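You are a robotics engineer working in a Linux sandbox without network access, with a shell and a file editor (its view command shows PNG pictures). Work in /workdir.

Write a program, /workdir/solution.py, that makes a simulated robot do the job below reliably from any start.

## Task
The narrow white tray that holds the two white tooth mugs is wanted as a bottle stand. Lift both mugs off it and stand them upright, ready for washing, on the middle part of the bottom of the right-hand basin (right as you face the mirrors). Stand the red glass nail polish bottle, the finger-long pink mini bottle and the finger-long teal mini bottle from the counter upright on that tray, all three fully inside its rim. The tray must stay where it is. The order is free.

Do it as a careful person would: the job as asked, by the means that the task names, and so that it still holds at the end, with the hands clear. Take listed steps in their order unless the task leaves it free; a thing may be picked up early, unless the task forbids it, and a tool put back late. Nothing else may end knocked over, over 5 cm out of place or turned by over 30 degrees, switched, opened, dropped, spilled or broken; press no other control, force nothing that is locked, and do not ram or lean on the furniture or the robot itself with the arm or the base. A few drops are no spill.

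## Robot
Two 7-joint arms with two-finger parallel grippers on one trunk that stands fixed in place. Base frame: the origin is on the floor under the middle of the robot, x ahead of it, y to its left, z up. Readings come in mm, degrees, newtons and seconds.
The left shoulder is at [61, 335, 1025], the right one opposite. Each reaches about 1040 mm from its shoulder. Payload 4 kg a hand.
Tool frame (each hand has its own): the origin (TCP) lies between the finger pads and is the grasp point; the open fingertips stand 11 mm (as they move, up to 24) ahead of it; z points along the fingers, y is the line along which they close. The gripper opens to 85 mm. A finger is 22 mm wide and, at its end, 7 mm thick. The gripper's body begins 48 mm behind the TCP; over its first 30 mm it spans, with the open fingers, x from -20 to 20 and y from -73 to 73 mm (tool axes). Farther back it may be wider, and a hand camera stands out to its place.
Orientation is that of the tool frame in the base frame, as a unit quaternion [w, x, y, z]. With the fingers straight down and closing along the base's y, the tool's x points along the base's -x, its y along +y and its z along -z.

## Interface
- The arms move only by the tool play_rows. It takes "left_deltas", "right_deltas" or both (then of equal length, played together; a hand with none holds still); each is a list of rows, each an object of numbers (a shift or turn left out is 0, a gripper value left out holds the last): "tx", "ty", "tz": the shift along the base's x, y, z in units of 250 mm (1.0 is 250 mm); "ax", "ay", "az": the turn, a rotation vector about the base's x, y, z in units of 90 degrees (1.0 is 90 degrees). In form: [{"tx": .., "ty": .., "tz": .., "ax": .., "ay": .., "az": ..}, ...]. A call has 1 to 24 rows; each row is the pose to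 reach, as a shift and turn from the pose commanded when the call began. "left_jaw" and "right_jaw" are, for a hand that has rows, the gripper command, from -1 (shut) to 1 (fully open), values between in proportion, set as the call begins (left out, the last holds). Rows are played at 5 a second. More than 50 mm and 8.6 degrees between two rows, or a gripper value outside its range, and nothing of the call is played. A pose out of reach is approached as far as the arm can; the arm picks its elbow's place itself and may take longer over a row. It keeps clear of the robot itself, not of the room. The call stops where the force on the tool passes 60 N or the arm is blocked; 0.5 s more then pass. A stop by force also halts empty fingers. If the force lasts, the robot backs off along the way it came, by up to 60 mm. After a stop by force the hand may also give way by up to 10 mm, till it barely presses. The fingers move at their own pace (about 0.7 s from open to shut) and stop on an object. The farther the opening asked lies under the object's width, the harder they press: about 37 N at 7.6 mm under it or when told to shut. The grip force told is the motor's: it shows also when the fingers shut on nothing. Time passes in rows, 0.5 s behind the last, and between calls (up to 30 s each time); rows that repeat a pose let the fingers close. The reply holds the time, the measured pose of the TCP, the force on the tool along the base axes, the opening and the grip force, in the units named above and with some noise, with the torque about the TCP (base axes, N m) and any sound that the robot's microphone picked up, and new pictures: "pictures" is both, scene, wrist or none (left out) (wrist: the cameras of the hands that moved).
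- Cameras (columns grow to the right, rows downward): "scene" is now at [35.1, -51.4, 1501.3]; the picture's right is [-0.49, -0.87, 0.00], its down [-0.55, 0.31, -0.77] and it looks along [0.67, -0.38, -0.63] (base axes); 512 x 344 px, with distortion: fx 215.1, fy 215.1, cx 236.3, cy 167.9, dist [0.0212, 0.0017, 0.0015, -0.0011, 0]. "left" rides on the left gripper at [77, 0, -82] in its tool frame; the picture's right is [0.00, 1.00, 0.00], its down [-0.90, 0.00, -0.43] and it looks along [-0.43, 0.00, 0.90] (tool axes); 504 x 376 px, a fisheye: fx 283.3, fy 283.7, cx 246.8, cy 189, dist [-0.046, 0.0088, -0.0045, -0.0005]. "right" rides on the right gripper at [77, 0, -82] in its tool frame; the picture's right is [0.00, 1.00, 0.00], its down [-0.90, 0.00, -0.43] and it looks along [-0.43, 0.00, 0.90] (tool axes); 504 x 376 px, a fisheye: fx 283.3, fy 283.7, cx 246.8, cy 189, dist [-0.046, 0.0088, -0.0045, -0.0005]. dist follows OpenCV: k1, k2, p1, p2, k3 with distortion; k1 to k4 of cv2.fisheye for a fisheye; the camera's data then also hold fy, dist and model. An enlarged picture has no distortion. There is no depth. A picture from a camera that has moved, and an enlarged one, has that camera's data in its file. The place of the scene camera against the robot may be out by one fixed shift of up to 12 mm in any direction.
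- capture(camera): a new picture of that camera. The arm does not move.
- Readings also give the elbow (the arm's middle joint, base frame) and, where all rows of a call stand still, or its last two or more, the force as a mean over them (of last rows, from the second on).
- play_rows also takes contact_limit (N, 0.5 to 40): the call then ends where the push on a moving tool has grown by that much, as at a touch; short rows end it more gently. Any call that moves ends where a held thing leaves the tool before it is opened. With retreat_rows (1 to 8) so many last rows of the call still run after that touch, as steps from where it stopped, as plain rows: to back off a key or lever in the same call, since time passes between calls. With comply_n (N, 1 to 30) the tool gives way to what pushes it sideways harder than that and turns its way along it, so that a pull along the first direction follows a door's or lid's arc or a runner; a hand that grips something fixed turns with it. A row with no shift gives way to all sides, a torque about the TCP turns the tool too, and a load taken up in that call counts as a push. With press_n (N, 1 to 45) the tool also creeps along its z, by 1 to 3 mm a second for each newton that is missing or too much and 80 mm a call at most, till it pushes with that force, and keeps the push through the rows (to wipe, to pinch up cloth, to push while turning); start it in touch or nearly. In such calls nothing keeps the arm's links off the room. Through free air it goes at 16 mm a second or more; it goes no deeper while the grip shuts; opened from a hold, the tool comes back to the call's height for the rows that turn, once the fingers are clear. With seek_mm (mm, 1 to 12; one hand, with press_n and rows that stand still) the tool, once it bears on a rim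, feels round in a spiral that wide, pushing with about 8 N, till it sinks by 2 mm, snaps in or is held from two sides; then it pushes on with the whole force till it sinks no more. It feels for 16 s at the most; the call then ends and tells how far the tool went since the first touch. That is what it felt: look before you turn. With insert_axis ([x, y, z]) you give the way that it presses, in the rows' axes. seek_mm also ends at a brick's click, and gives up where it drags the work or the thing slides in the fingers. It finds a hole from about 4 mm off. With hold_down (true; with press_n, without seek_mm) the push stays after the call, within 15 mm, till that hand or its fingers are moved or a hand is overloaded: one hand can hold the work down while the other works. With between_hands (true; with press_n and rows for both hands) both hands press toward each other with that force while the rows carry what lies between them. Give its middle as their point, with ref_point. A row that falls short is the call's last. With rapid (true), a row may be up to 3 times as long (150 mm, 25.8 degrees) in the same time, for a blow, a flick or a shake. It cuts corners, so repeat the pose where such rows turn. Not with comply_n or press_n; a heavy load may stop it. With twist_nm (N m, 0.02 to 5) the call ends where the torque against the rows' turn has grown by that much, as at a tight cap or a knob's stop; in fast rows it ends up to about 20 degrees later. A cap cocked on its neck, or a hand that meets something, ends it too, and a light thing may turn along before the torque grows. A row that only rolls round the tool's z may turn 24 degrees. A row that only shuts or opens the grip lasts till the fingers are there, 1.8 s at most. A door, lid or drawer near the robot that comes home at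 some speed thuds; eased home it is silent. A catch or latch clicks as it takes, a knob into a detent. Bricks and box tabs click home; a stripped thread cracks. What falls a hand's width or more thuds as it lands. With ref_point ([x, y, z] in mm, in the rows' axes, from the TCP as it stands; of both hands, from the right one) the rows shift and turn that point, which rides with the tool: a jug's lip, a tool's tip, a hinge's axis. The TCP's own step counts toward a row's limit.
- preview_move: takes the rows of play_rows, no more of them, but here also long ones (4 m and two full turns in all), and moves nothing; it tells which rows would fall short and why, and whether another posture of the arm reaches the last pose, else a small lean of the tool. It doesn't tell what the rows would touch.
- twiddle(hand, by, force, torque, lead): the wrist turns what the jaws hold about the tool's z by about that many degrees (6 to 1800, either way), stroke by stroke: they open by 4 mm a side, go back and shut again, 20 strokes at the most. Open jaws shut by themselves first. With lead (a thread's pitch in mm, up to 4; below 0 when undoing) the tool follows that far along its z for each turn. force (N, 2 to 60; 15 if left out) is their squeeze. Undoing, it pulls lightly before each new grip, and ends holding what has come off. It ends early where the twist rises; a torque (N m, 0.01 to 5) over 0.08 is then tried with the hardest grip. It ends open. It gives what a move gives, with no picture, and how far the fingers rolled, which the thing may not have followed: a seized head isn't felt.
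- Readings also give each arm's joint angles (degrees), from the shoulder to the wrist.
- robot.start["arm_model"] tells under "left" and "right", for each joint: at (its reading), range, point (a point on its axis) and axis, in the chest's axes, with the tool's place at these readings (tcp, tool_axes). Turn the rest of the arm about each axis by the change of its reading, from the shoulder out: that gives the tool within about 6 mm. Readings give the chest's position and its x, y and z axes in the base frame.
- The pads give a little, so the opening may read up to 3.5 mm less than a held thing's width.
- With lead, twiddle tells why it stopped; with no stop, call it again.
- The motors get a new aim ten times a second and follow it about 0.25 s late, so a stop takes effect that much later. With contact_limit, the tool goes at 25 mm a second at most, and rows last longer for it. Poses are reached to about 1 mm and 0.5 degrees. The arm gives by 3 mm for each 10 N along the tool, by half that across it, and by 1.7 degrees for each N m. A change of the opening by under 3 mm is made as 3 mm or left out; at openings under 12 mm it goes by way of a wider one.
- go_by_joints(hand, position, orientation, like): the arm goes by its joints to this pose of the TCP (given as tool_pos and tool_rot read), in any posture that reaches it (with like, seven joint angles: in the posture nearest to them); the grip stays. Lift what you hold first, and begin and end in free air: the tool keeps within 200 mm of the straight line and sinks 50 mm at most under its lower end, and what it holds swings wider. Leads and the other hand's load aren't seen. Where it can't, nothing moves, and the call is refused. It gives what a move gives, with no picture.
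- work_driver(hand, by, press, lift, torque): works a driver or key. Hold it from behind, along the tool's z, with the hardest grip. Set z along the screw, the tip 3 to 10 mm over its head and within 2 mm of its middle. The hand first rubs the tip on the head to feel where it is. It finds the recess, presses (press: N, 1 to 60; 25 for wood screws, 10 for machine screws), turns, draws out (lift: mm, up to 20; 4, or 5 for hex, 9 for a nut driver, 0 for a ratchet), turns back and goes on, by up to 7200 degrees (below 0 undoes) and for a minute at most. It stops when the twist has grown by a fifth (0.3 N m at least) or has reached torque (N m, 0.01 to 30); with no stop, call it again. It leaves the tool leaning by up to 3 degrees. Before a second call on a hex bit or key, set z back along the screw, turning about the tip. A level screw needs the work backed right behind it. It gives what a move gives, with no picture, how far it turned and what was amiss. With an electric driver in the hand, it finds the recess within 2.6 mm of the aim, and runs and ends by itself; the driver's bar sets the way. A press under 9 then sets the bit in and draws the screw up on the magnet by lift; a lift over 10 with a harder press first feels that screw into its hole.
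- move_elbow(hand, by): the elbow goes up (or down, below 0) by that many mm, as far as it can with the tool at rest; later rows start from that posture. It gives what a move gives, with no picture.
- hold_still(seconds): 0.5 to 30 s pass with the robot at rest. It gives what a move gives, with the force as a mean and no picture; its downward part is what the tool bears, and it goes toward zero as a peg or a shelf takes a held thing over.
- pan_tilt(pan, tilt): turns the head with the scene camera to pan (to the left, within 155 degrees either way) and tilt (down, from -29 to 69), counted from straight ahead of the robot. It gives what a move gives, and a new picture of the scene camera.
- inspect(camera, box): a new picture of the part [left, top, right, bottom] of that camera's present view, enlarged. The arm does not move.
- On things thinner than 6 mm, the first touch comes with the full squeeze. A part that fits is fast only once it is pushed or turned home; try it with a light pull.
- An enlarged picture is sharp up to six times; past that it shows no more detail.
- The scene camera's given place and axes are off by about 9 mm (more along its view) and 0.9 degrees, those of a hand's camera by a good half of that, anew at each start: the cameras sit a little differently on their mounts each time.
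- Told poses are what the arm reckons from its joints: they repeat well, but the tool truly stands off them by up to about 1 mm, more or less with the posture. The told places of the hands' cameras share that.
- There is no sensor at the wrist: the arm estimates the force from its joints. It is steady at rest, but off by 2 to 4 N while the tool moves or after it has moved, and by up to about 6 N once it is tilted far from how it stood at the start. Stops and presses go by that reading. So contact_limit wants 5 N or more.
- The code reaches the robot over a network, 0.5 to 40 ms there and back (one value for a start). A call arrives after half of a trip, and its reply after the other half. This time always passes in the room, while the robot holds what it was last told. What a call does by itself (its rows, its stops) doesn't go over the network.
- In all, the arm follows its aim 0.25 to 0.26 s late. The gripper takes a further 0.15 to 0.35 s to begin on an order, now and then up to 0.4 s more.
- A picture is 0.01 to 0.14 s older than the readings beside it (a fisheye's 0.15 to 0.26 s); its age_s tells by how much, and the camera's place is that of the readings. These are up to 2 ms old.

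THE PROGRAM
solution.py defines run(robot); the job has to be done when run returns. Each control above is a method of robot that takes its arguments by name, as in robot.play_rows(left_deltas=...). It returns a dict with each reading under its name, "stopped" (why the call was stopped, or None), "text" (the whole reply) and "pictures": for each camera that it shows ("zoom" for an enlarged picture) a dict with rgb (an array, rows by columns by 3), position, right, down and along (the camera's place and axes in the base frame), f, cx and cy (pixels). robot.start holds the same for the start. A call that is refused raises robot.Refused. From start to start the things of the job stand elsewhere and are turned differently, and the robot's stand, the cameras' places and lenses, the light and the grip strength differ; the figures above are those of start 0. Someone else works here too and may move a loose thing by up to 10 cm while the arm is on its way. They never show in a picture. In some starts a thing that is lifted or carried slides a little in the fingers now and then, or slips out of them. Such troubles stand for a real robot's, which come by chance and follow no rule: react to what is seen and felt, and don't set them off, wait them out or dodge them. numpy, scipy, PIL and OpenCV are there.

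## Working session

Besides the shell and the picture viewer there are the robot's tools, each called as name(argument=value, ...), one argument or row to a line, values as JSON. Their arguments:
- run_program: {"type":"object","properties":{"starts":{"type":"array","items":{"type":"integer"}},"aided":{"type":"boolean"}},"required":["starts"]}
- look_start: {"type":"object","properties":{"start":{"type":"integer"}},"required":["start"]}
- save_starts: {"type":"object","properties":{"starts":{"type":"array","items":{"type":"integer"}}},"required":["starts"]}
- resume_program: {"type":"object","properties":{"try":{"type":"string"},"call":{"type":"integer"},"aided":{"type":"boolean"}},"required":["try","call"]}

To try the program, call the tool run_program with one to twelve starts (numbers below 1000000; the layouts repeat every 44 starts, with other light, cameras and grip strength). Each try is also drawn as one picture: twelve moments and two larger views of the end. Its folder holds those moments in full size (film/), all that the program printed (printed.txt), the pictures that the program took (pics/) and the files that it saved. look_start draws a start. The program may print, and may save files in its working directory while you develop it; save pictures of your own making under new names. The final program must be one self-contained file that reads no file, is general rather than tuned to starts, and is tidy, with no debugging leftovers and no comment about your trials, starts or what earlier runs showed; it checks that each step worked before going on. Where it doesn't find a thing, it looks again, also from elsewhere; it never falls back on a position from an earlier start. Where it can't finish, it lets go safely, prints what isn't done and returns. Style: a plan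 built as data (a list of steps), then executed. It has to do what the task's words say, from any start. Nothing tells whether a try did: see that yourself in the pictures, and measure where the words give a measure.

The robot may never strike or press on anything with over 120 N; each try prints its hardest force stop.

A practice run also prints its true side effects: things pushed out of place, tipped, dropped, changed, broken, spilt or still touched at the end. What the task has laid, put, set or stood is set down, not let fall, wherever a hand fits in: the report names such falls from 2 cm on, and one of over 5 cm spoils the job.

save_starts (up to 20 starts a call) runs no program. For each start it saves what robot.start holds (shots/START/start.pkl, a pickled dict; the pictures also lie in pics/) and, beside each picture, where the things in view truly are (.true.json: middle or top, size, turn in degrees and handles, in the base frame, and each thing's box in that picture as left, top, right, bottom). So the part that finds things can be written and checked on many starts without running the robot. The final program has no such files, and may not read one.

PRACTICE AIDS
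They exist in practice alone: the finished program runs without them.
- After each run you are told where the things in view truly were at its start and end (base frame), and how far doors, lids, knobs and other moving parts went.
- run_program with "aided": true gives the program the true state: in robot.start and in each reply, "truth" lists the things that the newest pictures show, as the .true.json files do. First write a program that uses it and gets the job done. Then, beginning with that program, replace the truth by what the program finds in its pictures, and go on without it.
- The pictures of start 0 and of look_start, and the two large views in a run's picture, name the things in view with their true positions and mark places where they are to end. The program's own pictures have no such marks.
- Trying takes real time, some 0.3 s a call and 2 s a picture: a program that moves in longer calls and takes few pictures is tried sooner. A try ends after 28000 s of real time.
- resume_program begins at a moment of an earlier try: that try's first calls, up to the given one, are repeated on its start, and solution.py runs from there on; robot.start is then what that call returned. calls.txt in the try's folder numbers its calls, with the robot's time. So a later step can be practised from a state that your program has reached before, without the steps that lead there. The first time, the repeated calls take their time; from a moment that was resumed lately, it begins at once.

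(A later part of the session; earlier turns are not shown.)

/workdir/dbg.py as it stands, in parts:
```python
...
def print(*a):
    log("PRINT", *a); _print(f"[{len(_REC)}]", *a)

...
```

```bash
cd /workdir && cat > meas.py <<'EOF'
import numpy as np
def rot(a):
    a=np.radians(a); return np.array([[np.cos(a),-np.sin(a)],[np.sin(a),np.cos(a)]])
def check(name, basin, byaw, tray0, tyaw0, tray, tyaw, mugs, polish, pink, teal):
    out=[]
    for p,r,z in ((polish,18,964),(pink,15.3,975),(teal,15.3,975)):
        l=np.abs((np.array(p[:2],float)-tray)@rot(tyaw))   # x short, y long
        q=l-[36-27,72-27]
        d=np.linalg.norm(np.maximum(q,0))+min(q.max(),0)-27
        out.append((round(-d-r,1), p[2]-z))
    m=[tuple(int(round(x)) for x in (np.array(p[:2],float)-basin)@rot(byaw+180))+(p[2]-864,) for p in mugs]
    print(name,'bottle (margin,dz)',out,'mugs (u,v,dz)',m,'tray moved',round(float(np.linalg.norm(np.subtract(tray,tray0))),1),(tyaw-tyaw0+180)%360-180)
EOF
cat > m042.py <<'EOF'
from meas import check
check(2000,(612,35),180,(815,237),-117,(815,237),-117,[(625,141,864),(640,-72,864)],(812,227,964),(861,223,975),(781,265,975))
check(2004,(662,-165),180,(871,-9),38,(871,-9),38,[(692,-271,864),(677,-59,864)],(876,-6,964),(891,-53,975),(834,18,975))
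check(2008,(662,-215),180,(894,-25),180,(894,-25),-180,[(692,-320,864),(676,-109,864)],(905,-25,964),(887,19,975),(887,-71,975))
check(2012,(549,387),-135,(609,661),-139,(609,661),-138,[(650,336,864),(567,339,864)],(631,626,964),(570,689,975),(614,666,975))
check(2016,(612,35),180,(820,184),-19,(820,184),-19,[(589,-10,864),(646,-73,864)],(841,223,964),(811,138,975),(811,188,975))
check(2020,(712,-65),180,(923,145),-38,(923,145),-38,[(686,-109,864),(741,-173,864)],(928,142,964),(944,189,975),(888,118,975))
check(2024,(662,-165),180,(865,-66),118,(865,-66),118,[(693,-276,864),(634,-210,864)],(825,-79,964),(911,-52,975),(865,-66,975))
check(2028,(662,-165),180,(875,66),-8,(875,66),-8,[(655,-102,864),(693,-274,864)],(879,24,964),(892,112,975),(866,67,975))
check(2032,(612,-165),180,(823,1),156,(823,1),156,[(641,-272,864),(587,-210,864)],(816,7,964),(848,42,975),(811,-42,975))
check(2036,(612,-165),180,(814,-67),57,(814,-67),57,[(641,-277,864),(585,-214,864)],(853,-85,964),(808,-75,975),(780,-33,975))
check(2040,(612,35),180,(818,224),163,(818,224),163,[(639,-77,864),(584,-14,864)],(813,228,964),(841,266,975),(814,178,975))
check(2045,(612,-65),180,(813,36),49,(813,36),49,[(643,-174,864),(589,-112,864)],(782,62,964),(851,5,975),(815,34,975))
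EOF
python m042.py; ls runs/042_start2028; for d in runs/042_*; do echo $d $(cat $d/printed.txt | tr '\n' '|'); done
```

```text
2000 bottle (margin,dz) [(np.float64(7.7), 0), (np.float64(9.4), 0), (np.float64(11.2), 0)] mugs (u,v,dz) [(13, 106, 0), (28, -107, 0)] tray moved 0.0 0
2004 bottle (margin,dz) [(np.float64(12.2), 0), (np.float64(8.6), 0), (np.float64(8.2), 0)] mugs (u,v,dz) [(30, -106, 0), (15, 106, 0)] tray moved 0.0 0
2008 bottle (margin,dz) [(np.float64(7.0), 0), (np.float64(12.7), 0), (np.float64(10.7), 0)] mugs (u,v,dz) [(30, -105, 0), (14, 106, 0)] tray moved 0.0 0
2012 bottle (margin,dz) [(np.float64(10.9), 0), (np.float64(9.4), 0), (np.float64(13.6), 0)] mugs (u,v,dz) [(35, -107, 0), (-21, -47, 0)] tray moved 0.0 1
2016 bottle (margin,dz) [(np.float64(10.3), 0), (np.float64(10.3), 0), (np.float64(10.9), 0)] mugs (u,v,dz) [(-23, -45, 0), (34, -108, 0)] tray moved 0.0 0
2020 bottle (margin,dz) [(np.float64(12.2), 0), (np.float64(8.7), 0), (np.float64(9.7), 0)] mugs (u,v,dz) [(-26, -44, 0), (29, -108, 0)] tray moved 0.0 0
2024 bottle (margin,dz) [(np.float64(10.7), 0), (np.float64(9.5), 0), (np.float64(20.7), 0)] mugs (u,v,dz) [(31, -111, 0), (-28, -45, 0)] tray moved 0.0 0
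2028 bottle (margin,dz) [(np.float64(8.2), 0), (np.float64(8.4), 0), (np.float64(11.6), 0)] mugs (u,v,dz) [(-7, 63, 0), (31, -109, 0)] tray moved 0.0 0
2032 bottle (margin,dz) [(np.float64(9.2), 0), (np.float64(9.1), 0), (np.float64(12.5), 0)] mugs (u,v,dz) [(29, -107, 0), (-25, -45, 0)] tray moved 0.0 0
2036 bottle (margin,dz) [(np.float64(11.5), 0), (np.float64(10.7), 0), (np.float64(9.4), 0)] mugs (u,v,dz) [(29, -112, 0), (-27, -49, 0)] tray moved 0.0 0
2040 bottle (margin,dz) [(np.float64(12.0), 0), (np.float64(9.7), 0), (np.float64(11.1), 0)] mugs (u,v,dz) [(27, -112, 0), (-28, -49, 0)] tray moved 0.0 0
2045 bottle (margin,dz) [(np.float64(13.5), 0), (np.float64(7.7), 0), (np.float64(20.5), 0)] mugs (u,v,dz) [(31, -109, 0), (-23, -47, 0)] tray moved 0.0 0
calls.txt
film
film.png
pics
printed.txt
solution.py
runs/042_start2000 Everything is in place.|
runs/042_start2004 Everything is in place.|
runs/042_start2008 Everything is in place.|
runs/042_start2012 Everything is in place.|
runs/042_start2016 Everything is in place.|
runs/042_start2020 Everything is in place.|
runs/042_start2024 Everything is in place.|
runs/042_start2028 the second mug can't be set down there as it is held|Everything is in place.|
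runs/042_start2032 Everything is in place.|
runs/042_start2036 Everything is in place.|
runs/042_start2040 Everything is in place.|
runs/042_start2045 Everything is in place.|
```

View /workdir/runs/042_start2028/film.png

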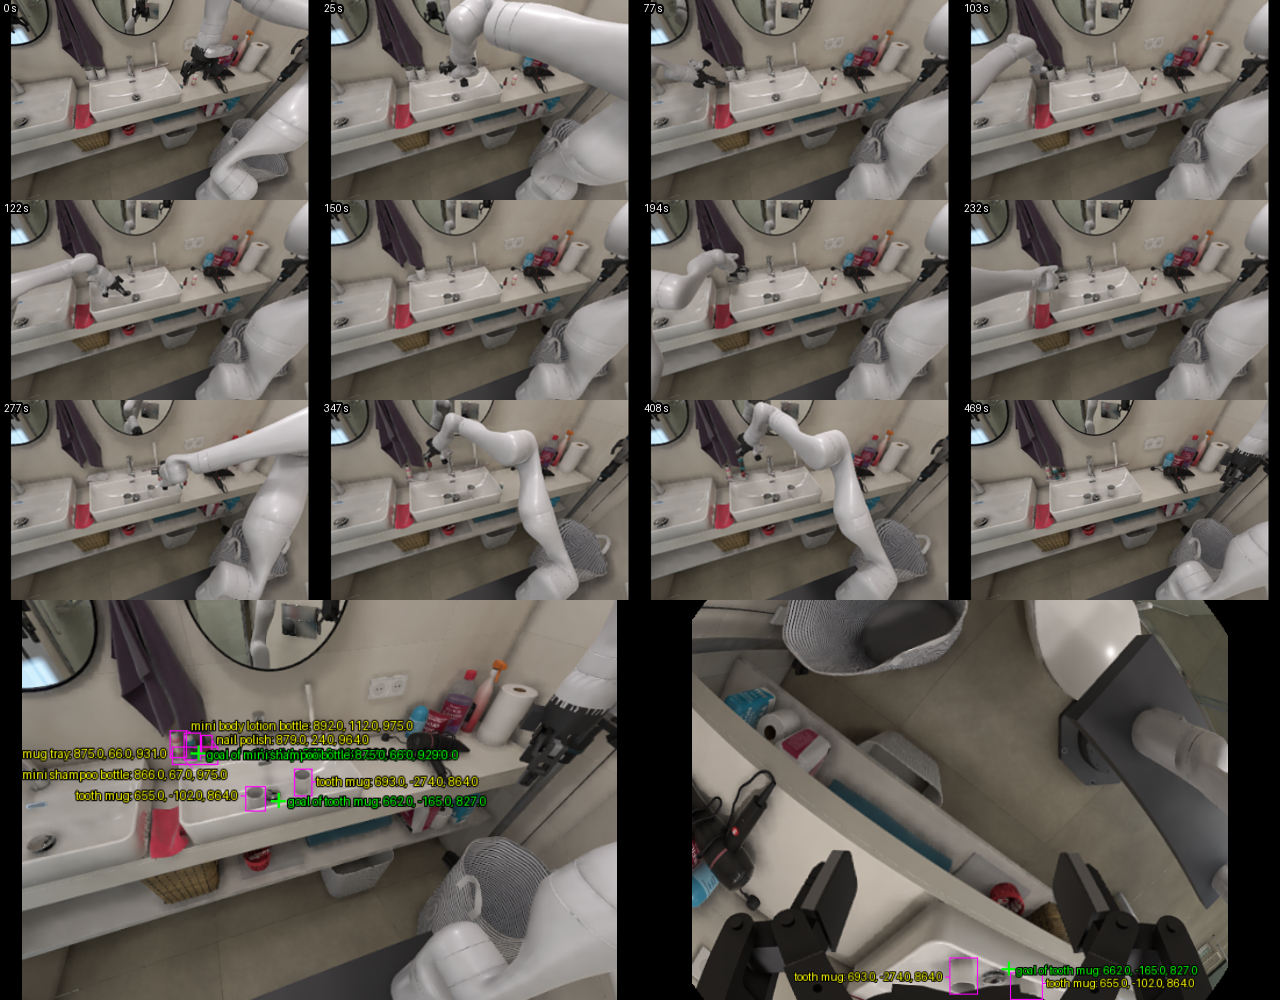

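run_program(
  starts=[2101,2105,2109,2113,2117,2121,2125,2129,2137,2141,2146,2150],
)

```text
start 2101: the program ran to its end; ended at 497 s after 285 calls; force stops 0; side effects: none; picture: runs/043_start2101/film.png
truly, at the start (base frame, mm): tooth mug middle [484.0, 644.0, 967.0], turned -142.0 degrees; far basin top [479.0, 387.0, 827.0], turned -135.0 degrees; tooth mug middle [443.0, 697.0, 967.0], turned -142.0 degrees; nail polish middle [866.0, 19.0, 848.0], turned -15.0 degrees; mug tray middle [462.0, 672.0, 931.0], turned -142.0 degrees; mini body lotion bottle middle [728.0, 194.0, 859.0], turned 165.0 degrees; mug tray top [462.0, 672.0, 929.0], turned -142.0 degrees; mini shampoo bottle middle [856.0, 87.0, 859.0], turned -126.0 degrees; cleaning rag middle [227.0, 623.0, 825.0], its own corners [[275.0, 701.0, 816.0], [165.0, 587.0, 816.0], [202.0, 552.0, 816.0], [299.0, 668.0, 816.0]], 53% lying open; hand towel middle [461.0, 755.0, 1220.0], its own corners [[452.0, 806.0, 982.0], [523.0, 665.0, 998.0], [426.0, 843.0, 1235.0], [367.0, 709.0, 1239.0]], 9% lying open; near tap lever middle [127.0, 1006.0, 1051.0], turned to -0.0 degrees (shut 0.0, open 25.0); near basin pop-up plug middle [18.0, 902.0, 843.0], slid to -9.0 (shut -9.0, open 3.0)
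truly, at the end (base frame, mm): tooth mug middle [577.0, 333.0, 864.0], turned 137.0 degrees; far basin top [479.0, 387.0, 827.0], turned -135.0 degrees; tooth mug middle [492.0, 336.0, 864.0], turned 98.0 degrees; nail polish middle [468.0, 680.0, 964.0], turned 57.0 degrees; mug tray middle [462.0, 672.0, 931.0], turned -142.0 degrees; mini body lotion bottle middle [426.0, 703.0, 975.0], turned -155.0 degrees; mug tray top [462.0, 672.0, 929.0], turned -142.0 degrees; mini shampoo bottle middle [482.0, 631.0, 975.0], turned -19.0 degrees; near tap lever middle [127.0, 1006.0, 1051.0], turned to -0.0 degrees (shut 0.0, open 25.0); near basin pop-up plug middle [18.0, 902.0, 843.0], slid to -9.0 (shut -9.0, open 3.0); big flush button middle [212.0, -632.0, 1044.0], slid to -0.0 (shut 0.0, open 5.0); cleaning rag middle [227.0, 623.0, 825.0], its own corners [[275.0, 701.0, 816.0], [165.0, 587.0, 816.0], [202.0, 552.0, 816.0], [299.0, 668.0, 816.0]], 53% lying open; toilet roll middle [377.0, -575.0, 794.0], turned 0.0 degrees; hand soap pump middle [20.0, 1136.0, 1081.0], slid to -0.0 (shut 0.0, open 13.0); hand towel middle [458.0, 758.0, 1220.0], its own corners [[444.0, 817.0, 983.0], [509.0, 670.0, 995.0], [416.0, 852.0, 1240.0], [390.0, 698.0, 1234.0]], 8% lying open
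truly, parts that move: near tap lever turns from 0 (shut) to 25 (open) degrees: -0 at the start, -0 to -0 on the way, -0 at the end; near basin pop-up plug slides from -9 (shut) to 3 (open) mm: -9 at the start, -9 to -9 on the way, -9 at the end; far tap lever turns from 0 (shut) to 25 (open) degrees: -0 at the start, -0 to -0 on the way, -0 at the end; far basin pop-up plug slides from -9 (shut) to 3 (open) mm: -9 at the start, -9 to -9 on the way, -9 at the end; hand soap pump slides from 0 (shut) to 13 (open) mm: -0 at the start, -0 to -0 on the way, -0 at the end; hair dryer button slides from 0 (shut) to 2 (open) mm: -0 at the start, -0 to -0 on the way, -0 at the end; mirror door turns from 0 (shut) to 100 (open) degrees: 0 at the start, 0 to 0 on the way, 0 at the end; big flush button slides from 0 (shut) to 5 (open) mm: -0 at the start, -0 to -0 on the way, -0 at the end
the pink mini bottle isn't where it was expected
Everything is in place.

start 2105: the program ran to its end; ended at 388 s after 218 calls; force stops 0; side effects: none; picture: runs/043_start2105/film.png
truly, at the start (base frame, mm): tooth mug middle [845.0, -192.0, 967.0], turned -178.0 degrees; far basin top [612.0, -265.0, 827.0], turned -180.0 degrees; tooth mug middle [843.0, -125.0, 967.0], turned -178.0 degrees; nail polish middle [564.0, -744.0, 848.0], turned 64.0 degrees; mug tray middle [844.0, -157.0, 931.0], turned -178.0 degrees; mini body lotion bottle middle [629.0, -583.0, 859.0], turned 98.0 degrees; mug tray top [844.0, -157.0, 929.0], turned -178.0 degrees; mini shampoo bottle middle [628.0, -689.0, 859.0], turned 25.0 degrees; cleaning rag middle [602.0, 80.0, 825.0], its own corners [[690.0, 102.0, 816.0], [532.0, 98.0, 816.0], [534.0, 47.0, 816.0], [684.0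, 61.0, 816.0]], 53% lying open; hand towel middle [860.0, 8.0, 1220.0], its own corners [[890.0, 50.0, 982.0], [840.0, -102.0, 998.0], [897.0, 94.0, 1235.0], [761.0, 41.0, 1239.0]], 8% lying open; far tap lever middle [801.0, -270.0, 1051.0], turned to -0.0 degrees (shut 0.0, open 25.0); far basin pop-up plug middle [650.0, -265.0, 843.0], slid to -9.0 (shut -9.0, open 3.0)
truly, at the end (base frame, mm): tooth mug middle [643.0, -372.0, 864.0], turned 140.0 degrees; far basin top [612.0, -265.0, 827.0], turned -180.0 degrees; tooth mug middle [587.0, -313.0, 864.0], turned 66.0 degrees; nail polish middle [856.0, -201.0, 964.0], turned 65.0 degrees; mug tray middle [844.0, -157.0, 931.0], turned -178.0 degrees; mini body lotion bottle middle [854.0, -112.0, 975.0], turned 70.0 degrees; mug tray top [844.0, -157.0, 929.0], turned -178.0 degrees; mini shampoo bottle middle [837.0, -157.0, 975.0], turned 116.0 degrees
truly, parts that move: far tap lever turns from 0 (shut) to 25 (open) degrees: -0 at the start, -0 to -0 on the way, -0 at the end; far basin pop-up plug slides from -9 (shut) to 3 (open) mm: -9 at the start, -9 to -9 on the way, -9 at the end; mirror door turns from 0 (shut) to 100 (open) degrees: 0 at the start, 0 to 0 on the way, 0 at the end; hair dryer button slides from 0 (shut) to 2 (open) mm: -0 at the start, -0 to -0 on the way, -0 at the end
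Everything is in place.

start 2109: the program ran to its end; ended at 423 s after 228 calls; force stops 0; side effects: none; picture: runs/043_start2109/film.png
truly, at the start (base frame, mm): tooth mug middle [797.0, 70.0, 967.0], turned 22.0 degrees; far basin top [612.0, -165.0, 827.0], turned 180.0 degrees; tooth mug middle [822.0, 8.0, 967.0], turned 22.0 degrees; nail polish middle [675.0, -595.0, 848.0], turned -134.0 degrees; mug tray middle [810.0, 38.0, 931.0], turned 22.0 degrees; mini body lotion bottle middle [629.0, -503.0, 859.0], turned 144.0 degrees; mug tray top [810.0, 38.0, 929.0], turned 22.0 degrees; mini shampoo bottle middle [620.0, -659.0, 859.0], turned -1.0 degrees; near basin pop-up plug middle [650.0, 525.0, 843.0], slid to -9.0 (shut -9.0, open 3.0); near tap lever middle [801.0, 521.0, 1051.0], turned to -0.0 degrees (shut 0.0, open 25.0)
truly, at the end (base frame, mm): tooth mug middle [647.0, -270.0, 864.0], turned -9.0 degrees; far basin top [612.0, -165.0, 827.0], turned 180.0 degrees; tooth mug middle [590.0, -208.0, 864.0], turned -82.0 degrees; nail polish middle [814.0, 37.0, 964.0], turned -92.0 degrees; mug tray middle [810.0, 38.0, 931.0], turned 22.0 degrees; mini body lotion bottle middle [781.0, 72.0, 975.0], turned 126.0 degrees; mug tray top [810.0, 38.0, 929.0], turned 22.0 degrees; mini shampoo bottle middle [813.0, -12.0, 975.0], turned 131.0 degrees
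truly, parts that move: near basin pop-up plug slides from -9 (shut) to 3 (open) mm: -9 at the start, -9 to -9 on the way, -9 at the end; near tap lever turns from 0 (shut) to 25 (open) degrees: -0 at the start, -0 to -0 on the way, -0 at the end; far tap lever turns from 0 (shut) to 25 (open) degrees: -0 at the start, -0 to -0 on the way, -0 at the end; far basin pop-up plug slides from -9 (shut) to 3 (open) mm: -9 at the start, -9 to -9 on the way, -9 at the end; mirror door turns from 0 (shut) to 100 (open) degrees: 0 at the start, 0 to 0 on the way, 0 at the end; hair dryer button slides from 0 (shut) to 2 (open) mm: -0 at the start, -0 to -0 on the way, -0 at the end
Everything is in place.

start 2113: the program ran to its end; ended at 413 s after 222 calls; force stops 0; side effects: none; picture: runs/043_start2113/film.png
truly, at the start (base frame, mm): tooth mug middle [843.0, -16.0, 967.0], turned -98.0 degrees; far basin top [612.0, -115.0, 827.0], turned 180.0 degrees; tooth mug middle [776.0, -7.0, 967.0], turned -98.0 degrees; nail polish middle [725.0, -597.0, 848.0], turned -67.0 degrees; mug tray middle [808.0, -11.0, 931.0], turned -98.0 degrees; mini body lotion bottle middle [604.0, -642.0, 859.0], turned -154.0 degrees; mini shampoo bottle middle [631.0, -513.0, 859.0], turned -2.0 degrees; near basin pop-up plug middle [650.0, 575.0, 843.0], slid to -9.0 (shut -9.0, open 3.0)
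truly, at the end (base frame, mm): tooth mug middle [593.0, -160.0, 864.0], turned -179.0 degrees; far basin top [612.0, -115.0, 827.0], turned 180.0 degrees; tooth mug middle [649.0, -221.0, 864.0], turned -119.0 degrees; nail polish middle [767.0, -5.0, 964.0], turned 24.0 degrees; mug tray middle [808.0, -11.0, 931.0], turned -98.0 degrees; mini body lotion bottle middle [855.0, -18.0, 975.0], turned -93.0 degrees; mug tray top [808.0, -11.0, 929.0], turned -98.0 degrees; mini shampoo bottle middle [806.0, -12.0, 975.0], turned 9.0 degrees
truly, parts that move: near basin pop-up plug slides from -9 (shut) to 3 (open) mm: -9 at the start, -9 to -9 on the way, -9 at the end; far tap lever turns from 0 (shut) to 25 (open) degrees: -0 at the start, -0 to -0 on the way, -0 at the end; far basin pop-up plug slides from -9 (shut) to 3 (open) mm: -9 at the start, -9 to -9 on the way, -9 at the end; mirror door turns from 0 (shut) to 100 (open) degrees: 0 at the start, 0 to 0 on the way, 0 at the end; hair dryer button slides from 0 (shut) to 2 (open) mm: -0 at the start, -0 to -0 on the way, -0 at the end; near tap lever turns from 0 (shut) to 25 (open) degrees: -0 at the start, -0 to -0 on the way, -0 at the end; hand soap pump slides from 0 (shut) to 13 (open) mm: -0 at the start, -0 to -0 on the way, -0 at the end
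Everything is in place.

start 2117: the program ran to its end; ended at 505 s after 289 calls; force stops 0; side effects: none; picture: runs/043_start2117/film.png
truly, at the start (base frame, mm): tooth mug middle [881.0, 160.0, 967.0], turned -15.0 degrees; far basin top [662.0, -15.0, 827.0], turned 180.0 degrees; tooth mug middle [864.0, 96.0, 967.0], turned -15.0 degrees; nail polish middle [626.0, -408.0, 848.0], turned -149.0 degrees; mug tray middle [872.0, 127.0, 931.0], turned -15.0 degrees; mini body lotion bottle middle [593.0, -333.0, 859.0], turned -127.0 degrees; mug tray top [872.0, 127.0, 929.0], turned -15.0 degrees; mini shampoo bottle middle [808.0, -382.0, 859.0], turned 141.0 degrees
truly, at the end (base frame, mm): tooth mug middle [640.0, -60.0, 864.0], turned -123.0 degrees; far basin top [662.0, -15.0, 827.0], turned 180.0 degrees; tooth mug middle [694.0, -121.0, 864.0], turned -46.0 degrees; nail polish middle [893.0, 166.0, 964.0], turned -146.0 degrees; mug tray middle [872.0, 127.0, 931.0], turned -15.0 degrees; mini body lotion bottle middle [872.0, 79.0, 975.0], turned -74.0 degrees; mug tray top [872.0, 127.0, 929.0], turned -15.0 degrees; mini shampoo bottle middle [864.0, 128.0, 975.0], turned 111.0 degrees
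truly, parts that move: far tap lever turns from 0 (shut) to 25 (open) degrees: -0 at the start, -0 to -0 on the way, -0 at the end; far basin pop-up plug slides from -9 (shut) to 3 (open) mm: -9 at the start, -9 to -9 on the way, -9 at the end; mirror door turns from 0 (shut) to 100 (open) degrees: 0 at the start, 0 to 0 on the way, 0 at the end; hair dryer button slides from 0 (shut) to 2 (open) mm: -0 at the start, -0 to -0 on the way, -0 at the end; vacuum button slides from 0 (shut) to 2 (open) mm: -0 at the start, -0 to -0 on the way, -0 at the end
Everything is in place.

start 2121: the program ran to its end; ended at 386 s after 227 calls; force stops 0; side effects: none; picture: runs/043_start2121/film.png
truly, at the start (base frame, mm): tooth mug middle [780.0, -10.0, 967.0], turned 75.0 degrees; far basin top [612.0, -165.0, 827.0], turned 180.0 degrees; tooth mug middle [845.0, -27.0, 967.0], turned 75.0 degrees; nail polish middle [611.0, -648.0, 848.0], turned 49.0 degrees; mug tray middle [814.0, -19.0, 931.0], turned 75.0 degrees; mini body lotion bottle middle [659.0, -514.0, 859.0], turned 15.0 degrees; mug tray top [814.0, -19.0, 929.0], turned 75.0 degrees; mini shampoo bottle middle [763.0, -513.0, 859.0], turned 15.0 degrees; near basin pop-up plug middle [650.0, 525.0, 843.0], slid to -9.0 (shut -9.0, open 3.0); far basin pop-up plug middle [650.0, -165.0, 843.0], slid to -9.0 (shut -9.0, open 3.0); near tap lever middle [801.0, 521.0, 1051.0], turned to -0.0 degrees (shut 0.0, open 25.0)
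truly, at the end (base frame, mm): tooth mug middle [641.0, -277.0, 864.0], turned 41.0 degrees; far basin top [612.0, -165.0, 827.0], turned 180.0 degrees; tooth mug middle [586.0, -214.0, 864.0], turned -4.0 degrees; nail polish middle [855.0, -25.0, 964.0], turned 35.0 degrees; mug tray middle [814.0, -19.0, 931.0], turned 75.0 degrees; mini body lotion bottle middle [809.0, -29.0, 975.0], turned -49.0 degrees; mug tray top [814.0, -19.0, 929.0], turned 75.0 degrees; mini shampoo bottle middle [771.0, 2.0, 975.0], turned -58.0 degrees
truly, parts that move: near basin pop-up plug slides from -9 (shut) to 3 (open) mm: -9 at the start, -9 to -9 on the way, -9 at the end; far basin pop-up plug slides from -9 (shut) to 3 (open) mm: -9 at the start, -9 to -9 on the way, -9 at the end; near tap lever turns from 0 (shut) to 25 (open) degrees: -0 at the start, -0 to -0 on the way, -0 at the end; far tap lever turns from 0 (shut) to 25 (open) degrees: -0 at the start, -0 to -0 on the way, -0 at the end; mirror door turns from 0 (shut) to 100 (open) degrees: 0 at the start, 0 to 0 on the way, 0 at the end; hair dryer button slides from 0 (shut) to 2 (open) mm: -0 at the start, -0 to -0 on the way, -0 at the end; hand soap pump slides from 0 (shut) to 13 (open) mm: -0 at the start, -0 to -0 on the way, -0 at the end
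Everything is in place.

start 2125: the program ran to its end; ended at 439 s after 231 calls; force stops 0; side effects: none; picture: runs/043_start2125/film.png
truly, at the start (base frame, mm): tooth mug middle [660.0, -537.0, 967.0], turned 135.0 degrees; far basin top [351.0, -514.0, 827.0], turned 135.0 degrees; tooth mug middle [707.0, -489.0, 967.0], turned 135.0 degrees; nail polish middle [185.0, -879.0, 848.0], turned 18.0 degrees; mug tray middle [684.0, -512.0, 931.0], turned 135.0 degrees; mini body lotion bottle middle [91.0, -835.0, 859.0], turned 16.0 degrees; mug tray top [684.0, -512.0, 929.0], turned 135.0 degrees; mini shampoo bottle middle [40.0, -865.0, 859.0], turned 20.0 degrees; far tap lever middle [482.0, -652.0, 1051.0], turned to -0.0 degrees (shut 0.0, open 25.0); far basin pop-up plug middle [378.0, -541.0, 843.0], slid to -9.0 (shut -9.0, open 3.0); squeegee middle [376.0, -830.0, 1016.0], turned 143.0 degrees; hand towel middle [720.0, -496.0, 1220.0], its own corners [[770.0, -488.0, 982.0], [629.0, -553.0, 996.0], [807.0, -462.0, 1235.0], [674.0, -402.0, 1240.0]], 8% lying open; mirror door middle [428.0, -687.0, 1552.0], turned to 0.0 degrees (shut 0.0, open 100.0)
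truly, at the end (base frame, mm): tooth mug middle [301.0, -617.0, 864.0], turned 148.0 degrees; far basin top [351.0, -514.0, 827.0], turned 135.0 degrees; tooth mug middle [314.0, -529.0, 864.0], turned 30.0 degrees; nail polish middle [652.0, -538.0, 964.0], turned 69.0 degrees; mug tray middle [685.0, -512.0, 931.0], turned 135.0 degrees; mini body lotion bottle middle [709.0, -471.0, 975.0], turned 96.0 degrees; mug tray top [685.0, -512.0, 929.0], turned 135.0 degrees; mini shampoo bottle middle [690.0, -520.0, 975.0], turned 131.0 degrees; squeegee middle [376.0, -830.0, 1016.0], turned 143.0 degrees; hair dryer button middle [-112.0, -997.0, 868.0], slid to -0.0 (shut 0.0, open 2.0)
truly, parts that move: far tap lever turns from 0 (shut) to 25 (open) degrees: -0 at the start, -0 to -0 on the way, -0 at the end; far basin pop-up plug slides from -9 (shut) to 3 (open) mm: -9 at the start, -9 to -9 on the way, -9 at the end; mirror door turns from 0 (shut) to 100 (open) degrees: 0 at the start, 0 to 0 on the way, 0 at the end; near tap lever turns from 0 (shut) to 25 (open) degrees: -0 at the start, -0 to -0 on the way, -0 at the end; hair dryer button slides from 0 (shut) to 2 (open) mm: -0 at the start, -0 to -0 on the way, -0 at the end; near basin pop-up plug slides from -9 (shut) to 3 (open) mm: -9 at the start, -9 to -9 on the way, -9 at the end
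Everything is in place.

start 2129: the program ran to its end; ended at 394 s after 221 calls; force stops 0; side effects: none; picture: runs/043_start2129/film.png
truly, at the start (base frame, mm): tooth mug middle [759.0, -431.0, 967.0], turned -47.0 degrees; far basin top [457.0, -479.0, 827.0], turned 135.0 degrees; tooth mug middle [710.0, -477.0, 967.0], turned -47.0 degrees; mug tray middle [733.0, -455.0, 931.0], turned -47.0 degrees; mini body lotion bottle middle [149.0, -697.0, 859.0], turned 58.0 degrees; mug tray top [733.0, -455.0, 929.0], turned -47.0 degrees; mini shampoo bottle middle [154.0, -888.0, 859.0], turned -152.0 degrees; far tap lever middle [588.0, -616.0, 1051.0], turned to -0.0 degrees (shut 0.0, open 25.0); far basin pop-up plug middle [484.0, -506.0, 843.0], slid to -9.0 (shut -9.0, open 3.0); squeegee middle [482.0, -795.0, 1016.0], turned 143.0 degrees; hand towel middle [826.0, -460.0, 1220.0], its own corners [[876.0, -452.0, 982.0], [740.0, -516.0, 996.0], [913.0, -426.0, 1235.0], [781.0, -366.0, 1240.0]], 8% lying open
truly, at the end (base frame, mm): tooth mug middle [402.0, -500.0, 864.0], turned -126.0 degrees; far basin top [457.0, -479.0, 827.0], turned 135.0 degrees; tooth mug middle [407.0, -578.0, 864.0], turned -119.0 degrees; nail polish middle [737.0, -459.0, 964.0], turned -167.0 degrees; mug tray middle [733.0, -455.0, 931.0], turned -47.0 degrees; mini body lotion bottle middle [759.0, -415.0, 975.0], turned -134.0 degrees; mug tray top [733.0, -455.0, 929.0], turned -47.0 degrees; mini shampoo bottle middle [689.0, -481.0, 975.0], turned -128.0 degrees; hair dryer button middle [-5.0, -961.0, 868.0], slid to -0.0 (shut 0.0, open 2.0); hair dryer middle [-46.0, -1003.0, 850.0], turned 125.0 degrees
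truly, parts that move: far tap lever turns from 0 (shut) to 25 (open) degrees: -0 at the start, -0 to -0 on the way, -0 at the end; far basin pop-up plug slides from -9 (shut) to 3 (open) mm: -9 at the start, -9 to -9 on the way, -9 at the end; hair dryer button slides from 0 (shut) to 2 (open) mm: -0 at the start, -0 to -0 on the way, -0 at the end; near tap lever turns from 0 (shut) to 25 (open) degrees: -0 at the start, -0 to -0 on the way, -0 at the end; mirror door turns from 0 (shut) to 100 (open) degrees: 0 at the start, 0 to 0 on the way, 0 at the end
Everything is in place.

start 2137: the program ran to its end; ended at 435 s after 227 calls; force stops 0; side effects: none; picture: runs/043_start2137/film.png
truly, at the start (base frame, mm): tooth mug middle [836.0, 56.0, 967.0], turned -15.0 degrees; far basin top [612.0, -165.0, 827.0], turned 180.0 degrees; tooth mug middle [819.0, -8.0, 967.0], turned -15.0 degrees; nail polish middle [576.0, -680.0, 848.0], turned 127.0 degrees; mug tray middle [827.0, 23.0, 931.0], turned -15.0 degrees; mini body lotion bottle middle [534.0, -560.0, 859.0], turned 23.0 degrees; mug tray top [827.0, 23.0, 929.0], turned -15.0 degrees; mini shampoo bottle middle [639.0, -534.0, 859.0], turned -106.0 degrees; near basin pop-up plug middle [650.0, 525.0, 843.0], slid to -9.0 (shut -9.0, open 3.0)
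truly, at the end (base frame, mm): tooth mug middle [588.0, -208.0, 864.0], turned -111.0 degrees; far basin top [612.0, -165.0, 827.0], turned 180.0 degrees; tooth mug middle [643.0, -271.0, 864.0], turned -112.0 degrees; nail polish middle [822.0, 24.0, 964.0], turned -116.0 degrees; mug tray middle [827.0, 23.0, 931.0], turned -15.0 degrees; mini body lotion bottle middle [846.0, 62.0, 975.0], turned -1.0 degrees; mug tray top [827.0, 23.0, 929.0], turned -15.0 degrees; mini shampoo bottle middle [825.0, -24.0, 975.0], turned -140.0 degrees
truly, parts that move: near basin pop-up plug slides from -9 (shut) to 3 (open) mm: -9 at the start, -9 to -9 on the way, -9 at the end; far tap lever turns from 0 (shut) to 25 (open) degrees: -0 at the start, -0 to -0 on the way, -0 at the end; far basin pop-up plug slides from -9 (shut) to 3 (open) mm: -9 at the start, -9 to -9 on the way, -9 at the end; mirror door turns from 0 (shut) to 100 (open) degrees: 0 at the start, 0 to 0 on the way, 0 at the end; near tap lever turns from 0 (shut) to 25 (open) degrees: -0 at the start, -0 to -0 on the way, -0 at the end; hair dryer button slides from 0 (shut) to 2 (open) mm: -0 at the start, -0 to -0 on the way, -0 at the end
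Everything is in place.

start 2141: the program ran to its end; ended at 396 s after 220 calls; force stops 0; side effects: none; picture: runs/043_start2141/film.png
truly, at the start (base frame, mm): tooth mug middle [831.0, -43.0, 967.0], turned -28.0 degrees; far basin top [612.0, -215.0, 827.0], turned 180.0 degrees; tooth mug middle [800.0, -103.0, 967.0], turned -28.0 degrees; nail polish middle [719.0, -579.0, 848.0], turned 59.0 degrees; mug tray middle [815.0, -74.0, 931.0], turned -28.0 degrees; mini body lotion bottle middle [567.0, -553.0, 859.0], turned 7.0 degrees; mug tray top [815.0, -74.0, 929.0], turned -28.0 degrees; cleaning rag middle [602.0, 130.0, 825.0], its own corners [[690.0, 151.0, 816.0], [532.0, 148.0, 816.0], [534.0, 97.0, 816.0], [684.0, 111.0, 816.0]], 53% lying open
truly, at the end (base frame, mm): tooth mug middle [587.0, -259.0, 864.0], turned -136.0 degrees; far basin top [612.0, -215.0, 827.0], turned 180.0 degrees; tooth mug middle [642.0, -323.0, 864.0], turned -89.0 degrees; nail polish middle [830.0, -32.0, 964.0], turned 62.0 degrees; mug tray middle [815.0, -74.0, 931.0], turned -28.0 degrees; mini body lotion bottle middle [825.0, -76.0, 975.0], turned -68.0 degrees; mug tray top [815.0, -74.0, 929.0], turned -28.0 degrees; mini shampoo bottle middle [786.0, -108.0, 975.0], turned 57.0 degrees
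truly, parts that move: far tap lever turns from 0 (shut) to 25 (open) degrees: -0 at the start, -0 to -0 on the way, -0 at the end; far basin pop-up plug slides from -9 (shut) to 3 (open) mm: -9 at the start, -9 to -9 on the way, -9 at the end; hair dryer button slides from 0 (shut) to 2 (open) mm: -0 at the start, -0 to -0 on the way, -0 at the end; mirror door turns from 0 (shut) to 100 (open) degrees: 0 at the start, 0 to 0 on the way, 0 at the end
Everything is in place.

start 2146: the program ran to its end; ended at 405 s after 219 calls; force stops 0; side effects: none; picture: runs/043_start2146/film.png
truly, at the start (base frame, mm): tooth mug middle [796.0, 84.0, 967.0], turned 15.0 degrees; far basin top [612.0, -165.0, 827.0], turned 180.0 degrees; tooth mug middle [813.0, 19.0, 967.0], turned 15.0 degrees; nail polish middle [575.0, -698.0, 848.0], turned 151.0 degrees; mug tray middle [805.0, 50.0, 931.0], turned 15.0 degrees; mini body lotion bottle middle [587.0, -530.0, 859.0], turned -119.0 degrees; mug tray top [805.0, 50.0, 929.0], turned 15.0 degrees; mini shampoo bottle middle [647.0, -638.0, 859.0], turned -174.0 degrees; near basin pop-up plug middle [650.0, 525.0, 843.0], slid to -9.0 (shut -9.0, open 3.0); near tap lever middle [801.0, 521.0, 1051.0], turned to -0.0 degrees (shut 0.0, open 25.0)
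truly, at the end (base frame, mm): tooth mug middle [584.0, -210.0, 864.0], turned -79.0 degrees; far basin top [612.0, -165.0, 827.0], turned 180.0 degrees; tooth mug middle [641.0, -273.0, 864.0], turned -15.0 degrees; nail polish middle [813.0, 50.0, 964.0], turned -114.0 degrees; mug tray middle [805.0, 50.0, 931.0], turned 15.0 degrees; mini body lotion bottle middle [782.0, 91.0, 975.0], turned -115.0 degrees; mug tray top [805.0, 50.0, 929.0], turned 15.0 degrees; mini shampoo bottle middle [805.0, 1.0, 975.0], turned -169.0 degrees
truly, parts that move: near basin pop-up plug slides from -9 (shut) to 3 (open) mm: -9 at the start, -9 to -9 on the way, -9 at the end; near tap lever turns from 0 (shut) to 25 (open) degrees: -0 at the start, -0 to -0 on the way, -0 at the end; far tap lever turns from 0 (shut) to 25 (open) degrees: -0 at the start, -0 to -0 on the way, -0 at the end; far basin pop-up plug slides from -9 (shut) to 3 (open) mm: -9 at the start, -9 to -9 on the way, -9 at the end; mirror door turns from 0 (shut) to 100 (open) degrees: 0 at the start, 0 to 0 on the way, 0 at the end; hair dryer button slides from 0 (shut) to 2 (open) mm: -0 at the start, -0 to -0 on the way, -0 at the end; hand soap pump slides from 0 (shut) to 13 (open) mm: -0 at the start, -0 to -0 on the way, -0 at the end
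Everything is in place.

start 2150: the program ran to its end; ended at 1220 s after 817 calls; force stops 0; side effects: none; picture: runs/043_start2150/film.png
truly, at the start (base frame, mm): tooth mug middle [857.0, -48.0, 967.0], turned -87.0 degrees; far basin top [612.0, -165.0, 827.0], turned 180.0 degrees; tooth mug middle [790.0, -52.0, 967.0], turned -87.0 degrees; nail polish middle [648.0, -701.0, 848.0], turned -20.0 degrees; mug tray middle [822.0, -50.0, 931.0], turned -87.0 degrees; mini body lotion bottle middle [699.0, -664.0, 859.0], turned -139.0 degrees; mug tray top [822.0, -50.0, 929.0], turned -87.0 degrees; mini shampoo bottle middle [727.0, -585.0, 859.0], turned 42.0 degrees; near basin pop-up plug middle [650.0, 525.0, 843.0], slid to -9.0 (shut -9.0, open 3.0); near tap lever middle [801.0, 521.0, 1051.0], turned to -0.0 degrees (shut 0.0, open 25.0)
truly, at the end (base frame, mm): tooth mug middle [590.0, -215.0, 864.0], turned 168.0 degrees; far basin top [612.0, -165.0, 827.0], turned 180.0 degrees; tooth mug middle [646.0, -277.0, 864.0], turned -126.0 degrees; nail polish middle [774.0, -46.0, 964.0], turned 73.0 degrees; mug tray middle [822.0, -50.0, 931.0], turned -87.0 degrees; mini body lotion bottle middle [865.0, -59.0, 975.0], turned -58.0 degrees; mug tray top [822.0, -50.0, 929.0], turned -87.0 degrees; mini shampoo bottle middle [816.0, -51.0, 975.0], turned 158.0 degrees
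truly, parts that move: near basin pop-up plug slides from -9 (shut) to 3 (open) mm: -9 at the start, -9 to -9 on the way, -9 at the end; near tap lever turns from 0 (shut) to 25 (open) degrees: -0 at the start, -0 to -0 on the way, -0 at the end; far tap lever turns from 0 (shut) to 25 (open) degrees: -0 at the start, -0 to -0 on the way, -0 at the end; far basin pop-up plug slides from -9 (shut) to 3 (open) mm: -9 at the start, -9 to -9 on the way, -9 at the end; mirror door turns from 0 (shut) to 100 (open) degrees: 0 at the start, 0 to 0 on the way, 0 at the end; hair dryer button slides from 0 (shut) to 2 (open) mm: -0 at the start, -0 to -0 on the way, -0 at the end; hand soap pump slides from 0 (shut) to 13 (open) mm: -0 at the start, -0 to -0 on the way, -0 at the end
the nail polish has slipped out of the fingers
the right hand fell short: stopped in row 4 (right hand): the force on the tool changed by as much as was asked; the commanded pose now lies on the row's line, as far along as the tool got
the right hand fell short: stopped in row 4 (right hand): the force on the tool changed by as much as was asked; the commanded pose now lies on the row's line, as far along as the tool got
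the right hand fell short: stopped in row 4 (right hand): the force on the tool changed by as much as was asked; the commanded pose now lies on the row's line, as far along as the tool got
the right hand fell short: stopped in row 5 (right hand): the force on the tool changed by as much as was asked; the commanded pose now lies on the row's line, as far along as the tool got
the right hand fell short: stopped in row 5 (right hand): the force on the tool changed by as much as was asked; the commanded pose now lies on the row's line, as far along as the tool got
the right hand fell short: stopped in row 4 (right hand): the force on the tool changed by as much as was asked; the commanded pose now lies on the row's line, as far along as the tool got
the right hand fell short: stopped in row 5 (right hand): the force on the tool changed by as much as was asked; the commanded pose now lies on the row's line, as far along as the tool got
the right hand fell short: stopped in row 4 (right hand): the force on the tool changed by as much as was asked; the commanded pose now lies on the row's line, as far along as the tool got
the right hand fell short: stopped in row 4 (right hand): the force on the tool changed by as much as was asked; the commanded pose now lies on the row's line, as far along as the tool got
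the right hand fell short: stopped in row 4 (right hand): the force on the tool changed by as much as was asked; the commanded pose now lies on the row's line, as far along as the tool got
Everything is in place.
```

```bash
cd /workdir && cat > m043.py <<'EOF'
from meas import check
check(2101,(479,387),-135,(462,672),-142,(462,672),-142,[(577,333,864),(492,336,864)],(468,680,964),(426,703,975),(482,631,975))
check(2105,(612,-265),180,(844,-157),-178,(844,-157),-178,[(643,-372,864),(587,-313,864)],(856,-201,964),(854,-112,975),(837,-157,975))
check(2109,(612,-165),180,(810,38),22,(810,38),22,[(647,-270,864),(590,-208,864)],(814,37,964),(781,72,975),(813,-12,975))
check(2113,(612,-115),180,(808,-11),-98,(808,-11),-98,[(593,-160,864),(649,-221,864)],(767,-5,964),(855,-18,975),(806,-12,975))
check(2117,(662,-15),180,(872,127),-15,(872,127),-15,[(640,-60,864),(694,-121,864)],(893,166,964),(872,79,975),(864,128,975))
check(2121,(612,-165),180,(814,-19),75,(814,-19),75,[(641,-277,864),(586,-214,864)],(855,-25,964),(809,-29,975),(771,2,975))
check(2125,(351,-514),135,(684,-512),135,(685,-512),135,[(301,-617,864),(314,-529,864)],(652,-538,964),(709,-471,975),(690,-520,975))
check(2129,(457,-479),135,(733,-455),-47,(733,-455),-47,[(402,-500,864),(407,-578,864)],(737,-459,964),(759,-415,975),(689,-481,975))
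check(2137,(612,-165),180,(827,23),-15,(827,23),-15,[(588,-208,864),(643,-271,864)],(822,24,964),(846,62,975),(825,-24,975))
check(2141,(612,-215),180,(815,-74),-28,(815,-74),-28,[(587,-259,864),(642,-323,864)],(830,-32,964),(825,-76,975),(786,-108,975))
check(2146,(612,-165),180,(805,50),15,(805,50),15,[(584,-210,864),(641,-273,864)],(813,50,964),(782,91,975),(805,1,975))
check(2150,(612,-165),180,(822,-50),-87,(822,-50),-87,[(590,-215,864),(646,-277,864)],(774,-46,964),(865,-59,975),(816,-51,975))
EOF
sed -i 's/round(-d-r,1)/round(float(-d-r),1)/' meas.py; python m043.py; sed -n 1,3p runs/043_start2150/calls.txt | cut -c1-300; grep -n -i "stop" runs/043_start2150/calls.txt | cut -c1-220 | head -40
```

```text
2101 bottle (margin,dz) [(8.3, 0), (10.1, 0), (11.2, 0)] mugs (u,v,dz) [(31, -107, 0), (-27, -45, 0)] tray moved 0.0 0
2105 bottle (margin,dz) [(7.5, 0), (9.1, 0), (13.7, 0)] mugs (u,v,dz) [(31, -107, 0), (-25, -48, 0)] tray moved 0.0 0
2109 bottle (margin,dz) [(14.7, 0), (6.5, 0), (4.3, 0)] mugs (u,v,dz) [(35, -105, 0), (-22, -43, 0)] tray moved 0.0 0
2113 bottle (margin,dz) [(12.6, 0), (9.2, 0), (19.4, 0)] mugs (u,v,dz) [(-19, -45, 0), (37, -106, 0)] tray moved 0.0 0
2117 bottle (margin,dz) [(7.8, 0), (8.0, 0), (12.7, 0)] mugs (u,v,dz) [(-22, -45, 0), (32, -106, 0)] tray moved 0.0 0
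2121 bottle (margin,dz) [(12.8, 0), (9.7, 0), (9.7, 0)] mugs (u,v,dz) [(29, -112, 0), (-26, -49, 0)] tray moved 0.0 0
2125 bottle (margin,dz) [(12.3, 0), (8.5, 0), (11.5, 0)] mugs (u,v,dz) [(37, -108, 0), (-16, -37, 0)] tray moved 1.0 0
2129 bottle (margin,dz) [(12.3, 0), (8.9, 0), (6.4, 0)] mugs (u,v,dz) [(-24, -54, 0), (35, -105, 0)] tray moved 0.0 0
2137 bottle (margin,dz) [(12.9, 0), (12.4, 0), (10.2, 0)] mugs (u,v,dz) [(-24, -43, 0), (31, -106, 0)] tray moved 0.0 0
2141 bottle (margin,dz) [(9.9, 0), (10.9, 0), (11.1, 0)] mugs (u,v,dz) [(-25, -44, 0), (30, -108, 0)] tray moved 0.0 0
2146 bottle (margin,dz) [(10.3, 0), (9.0, 0), (7.3, 0)] mugs (u,v,dz) [(-28, -45, 0), (29, -108, 0)] tray moved 0.0 0
2150 bottle (margin,dz) [(6.3, 0), (9.5, 0), (20.0, 0)] mugs (u,v,dz) [(-22, -50, 0), (34, -112, 0)] tray moved 0.0 0
1 11.3 s go_by_joints
2 13.8 s go_by_joints
3 14.8 s hold_still
```

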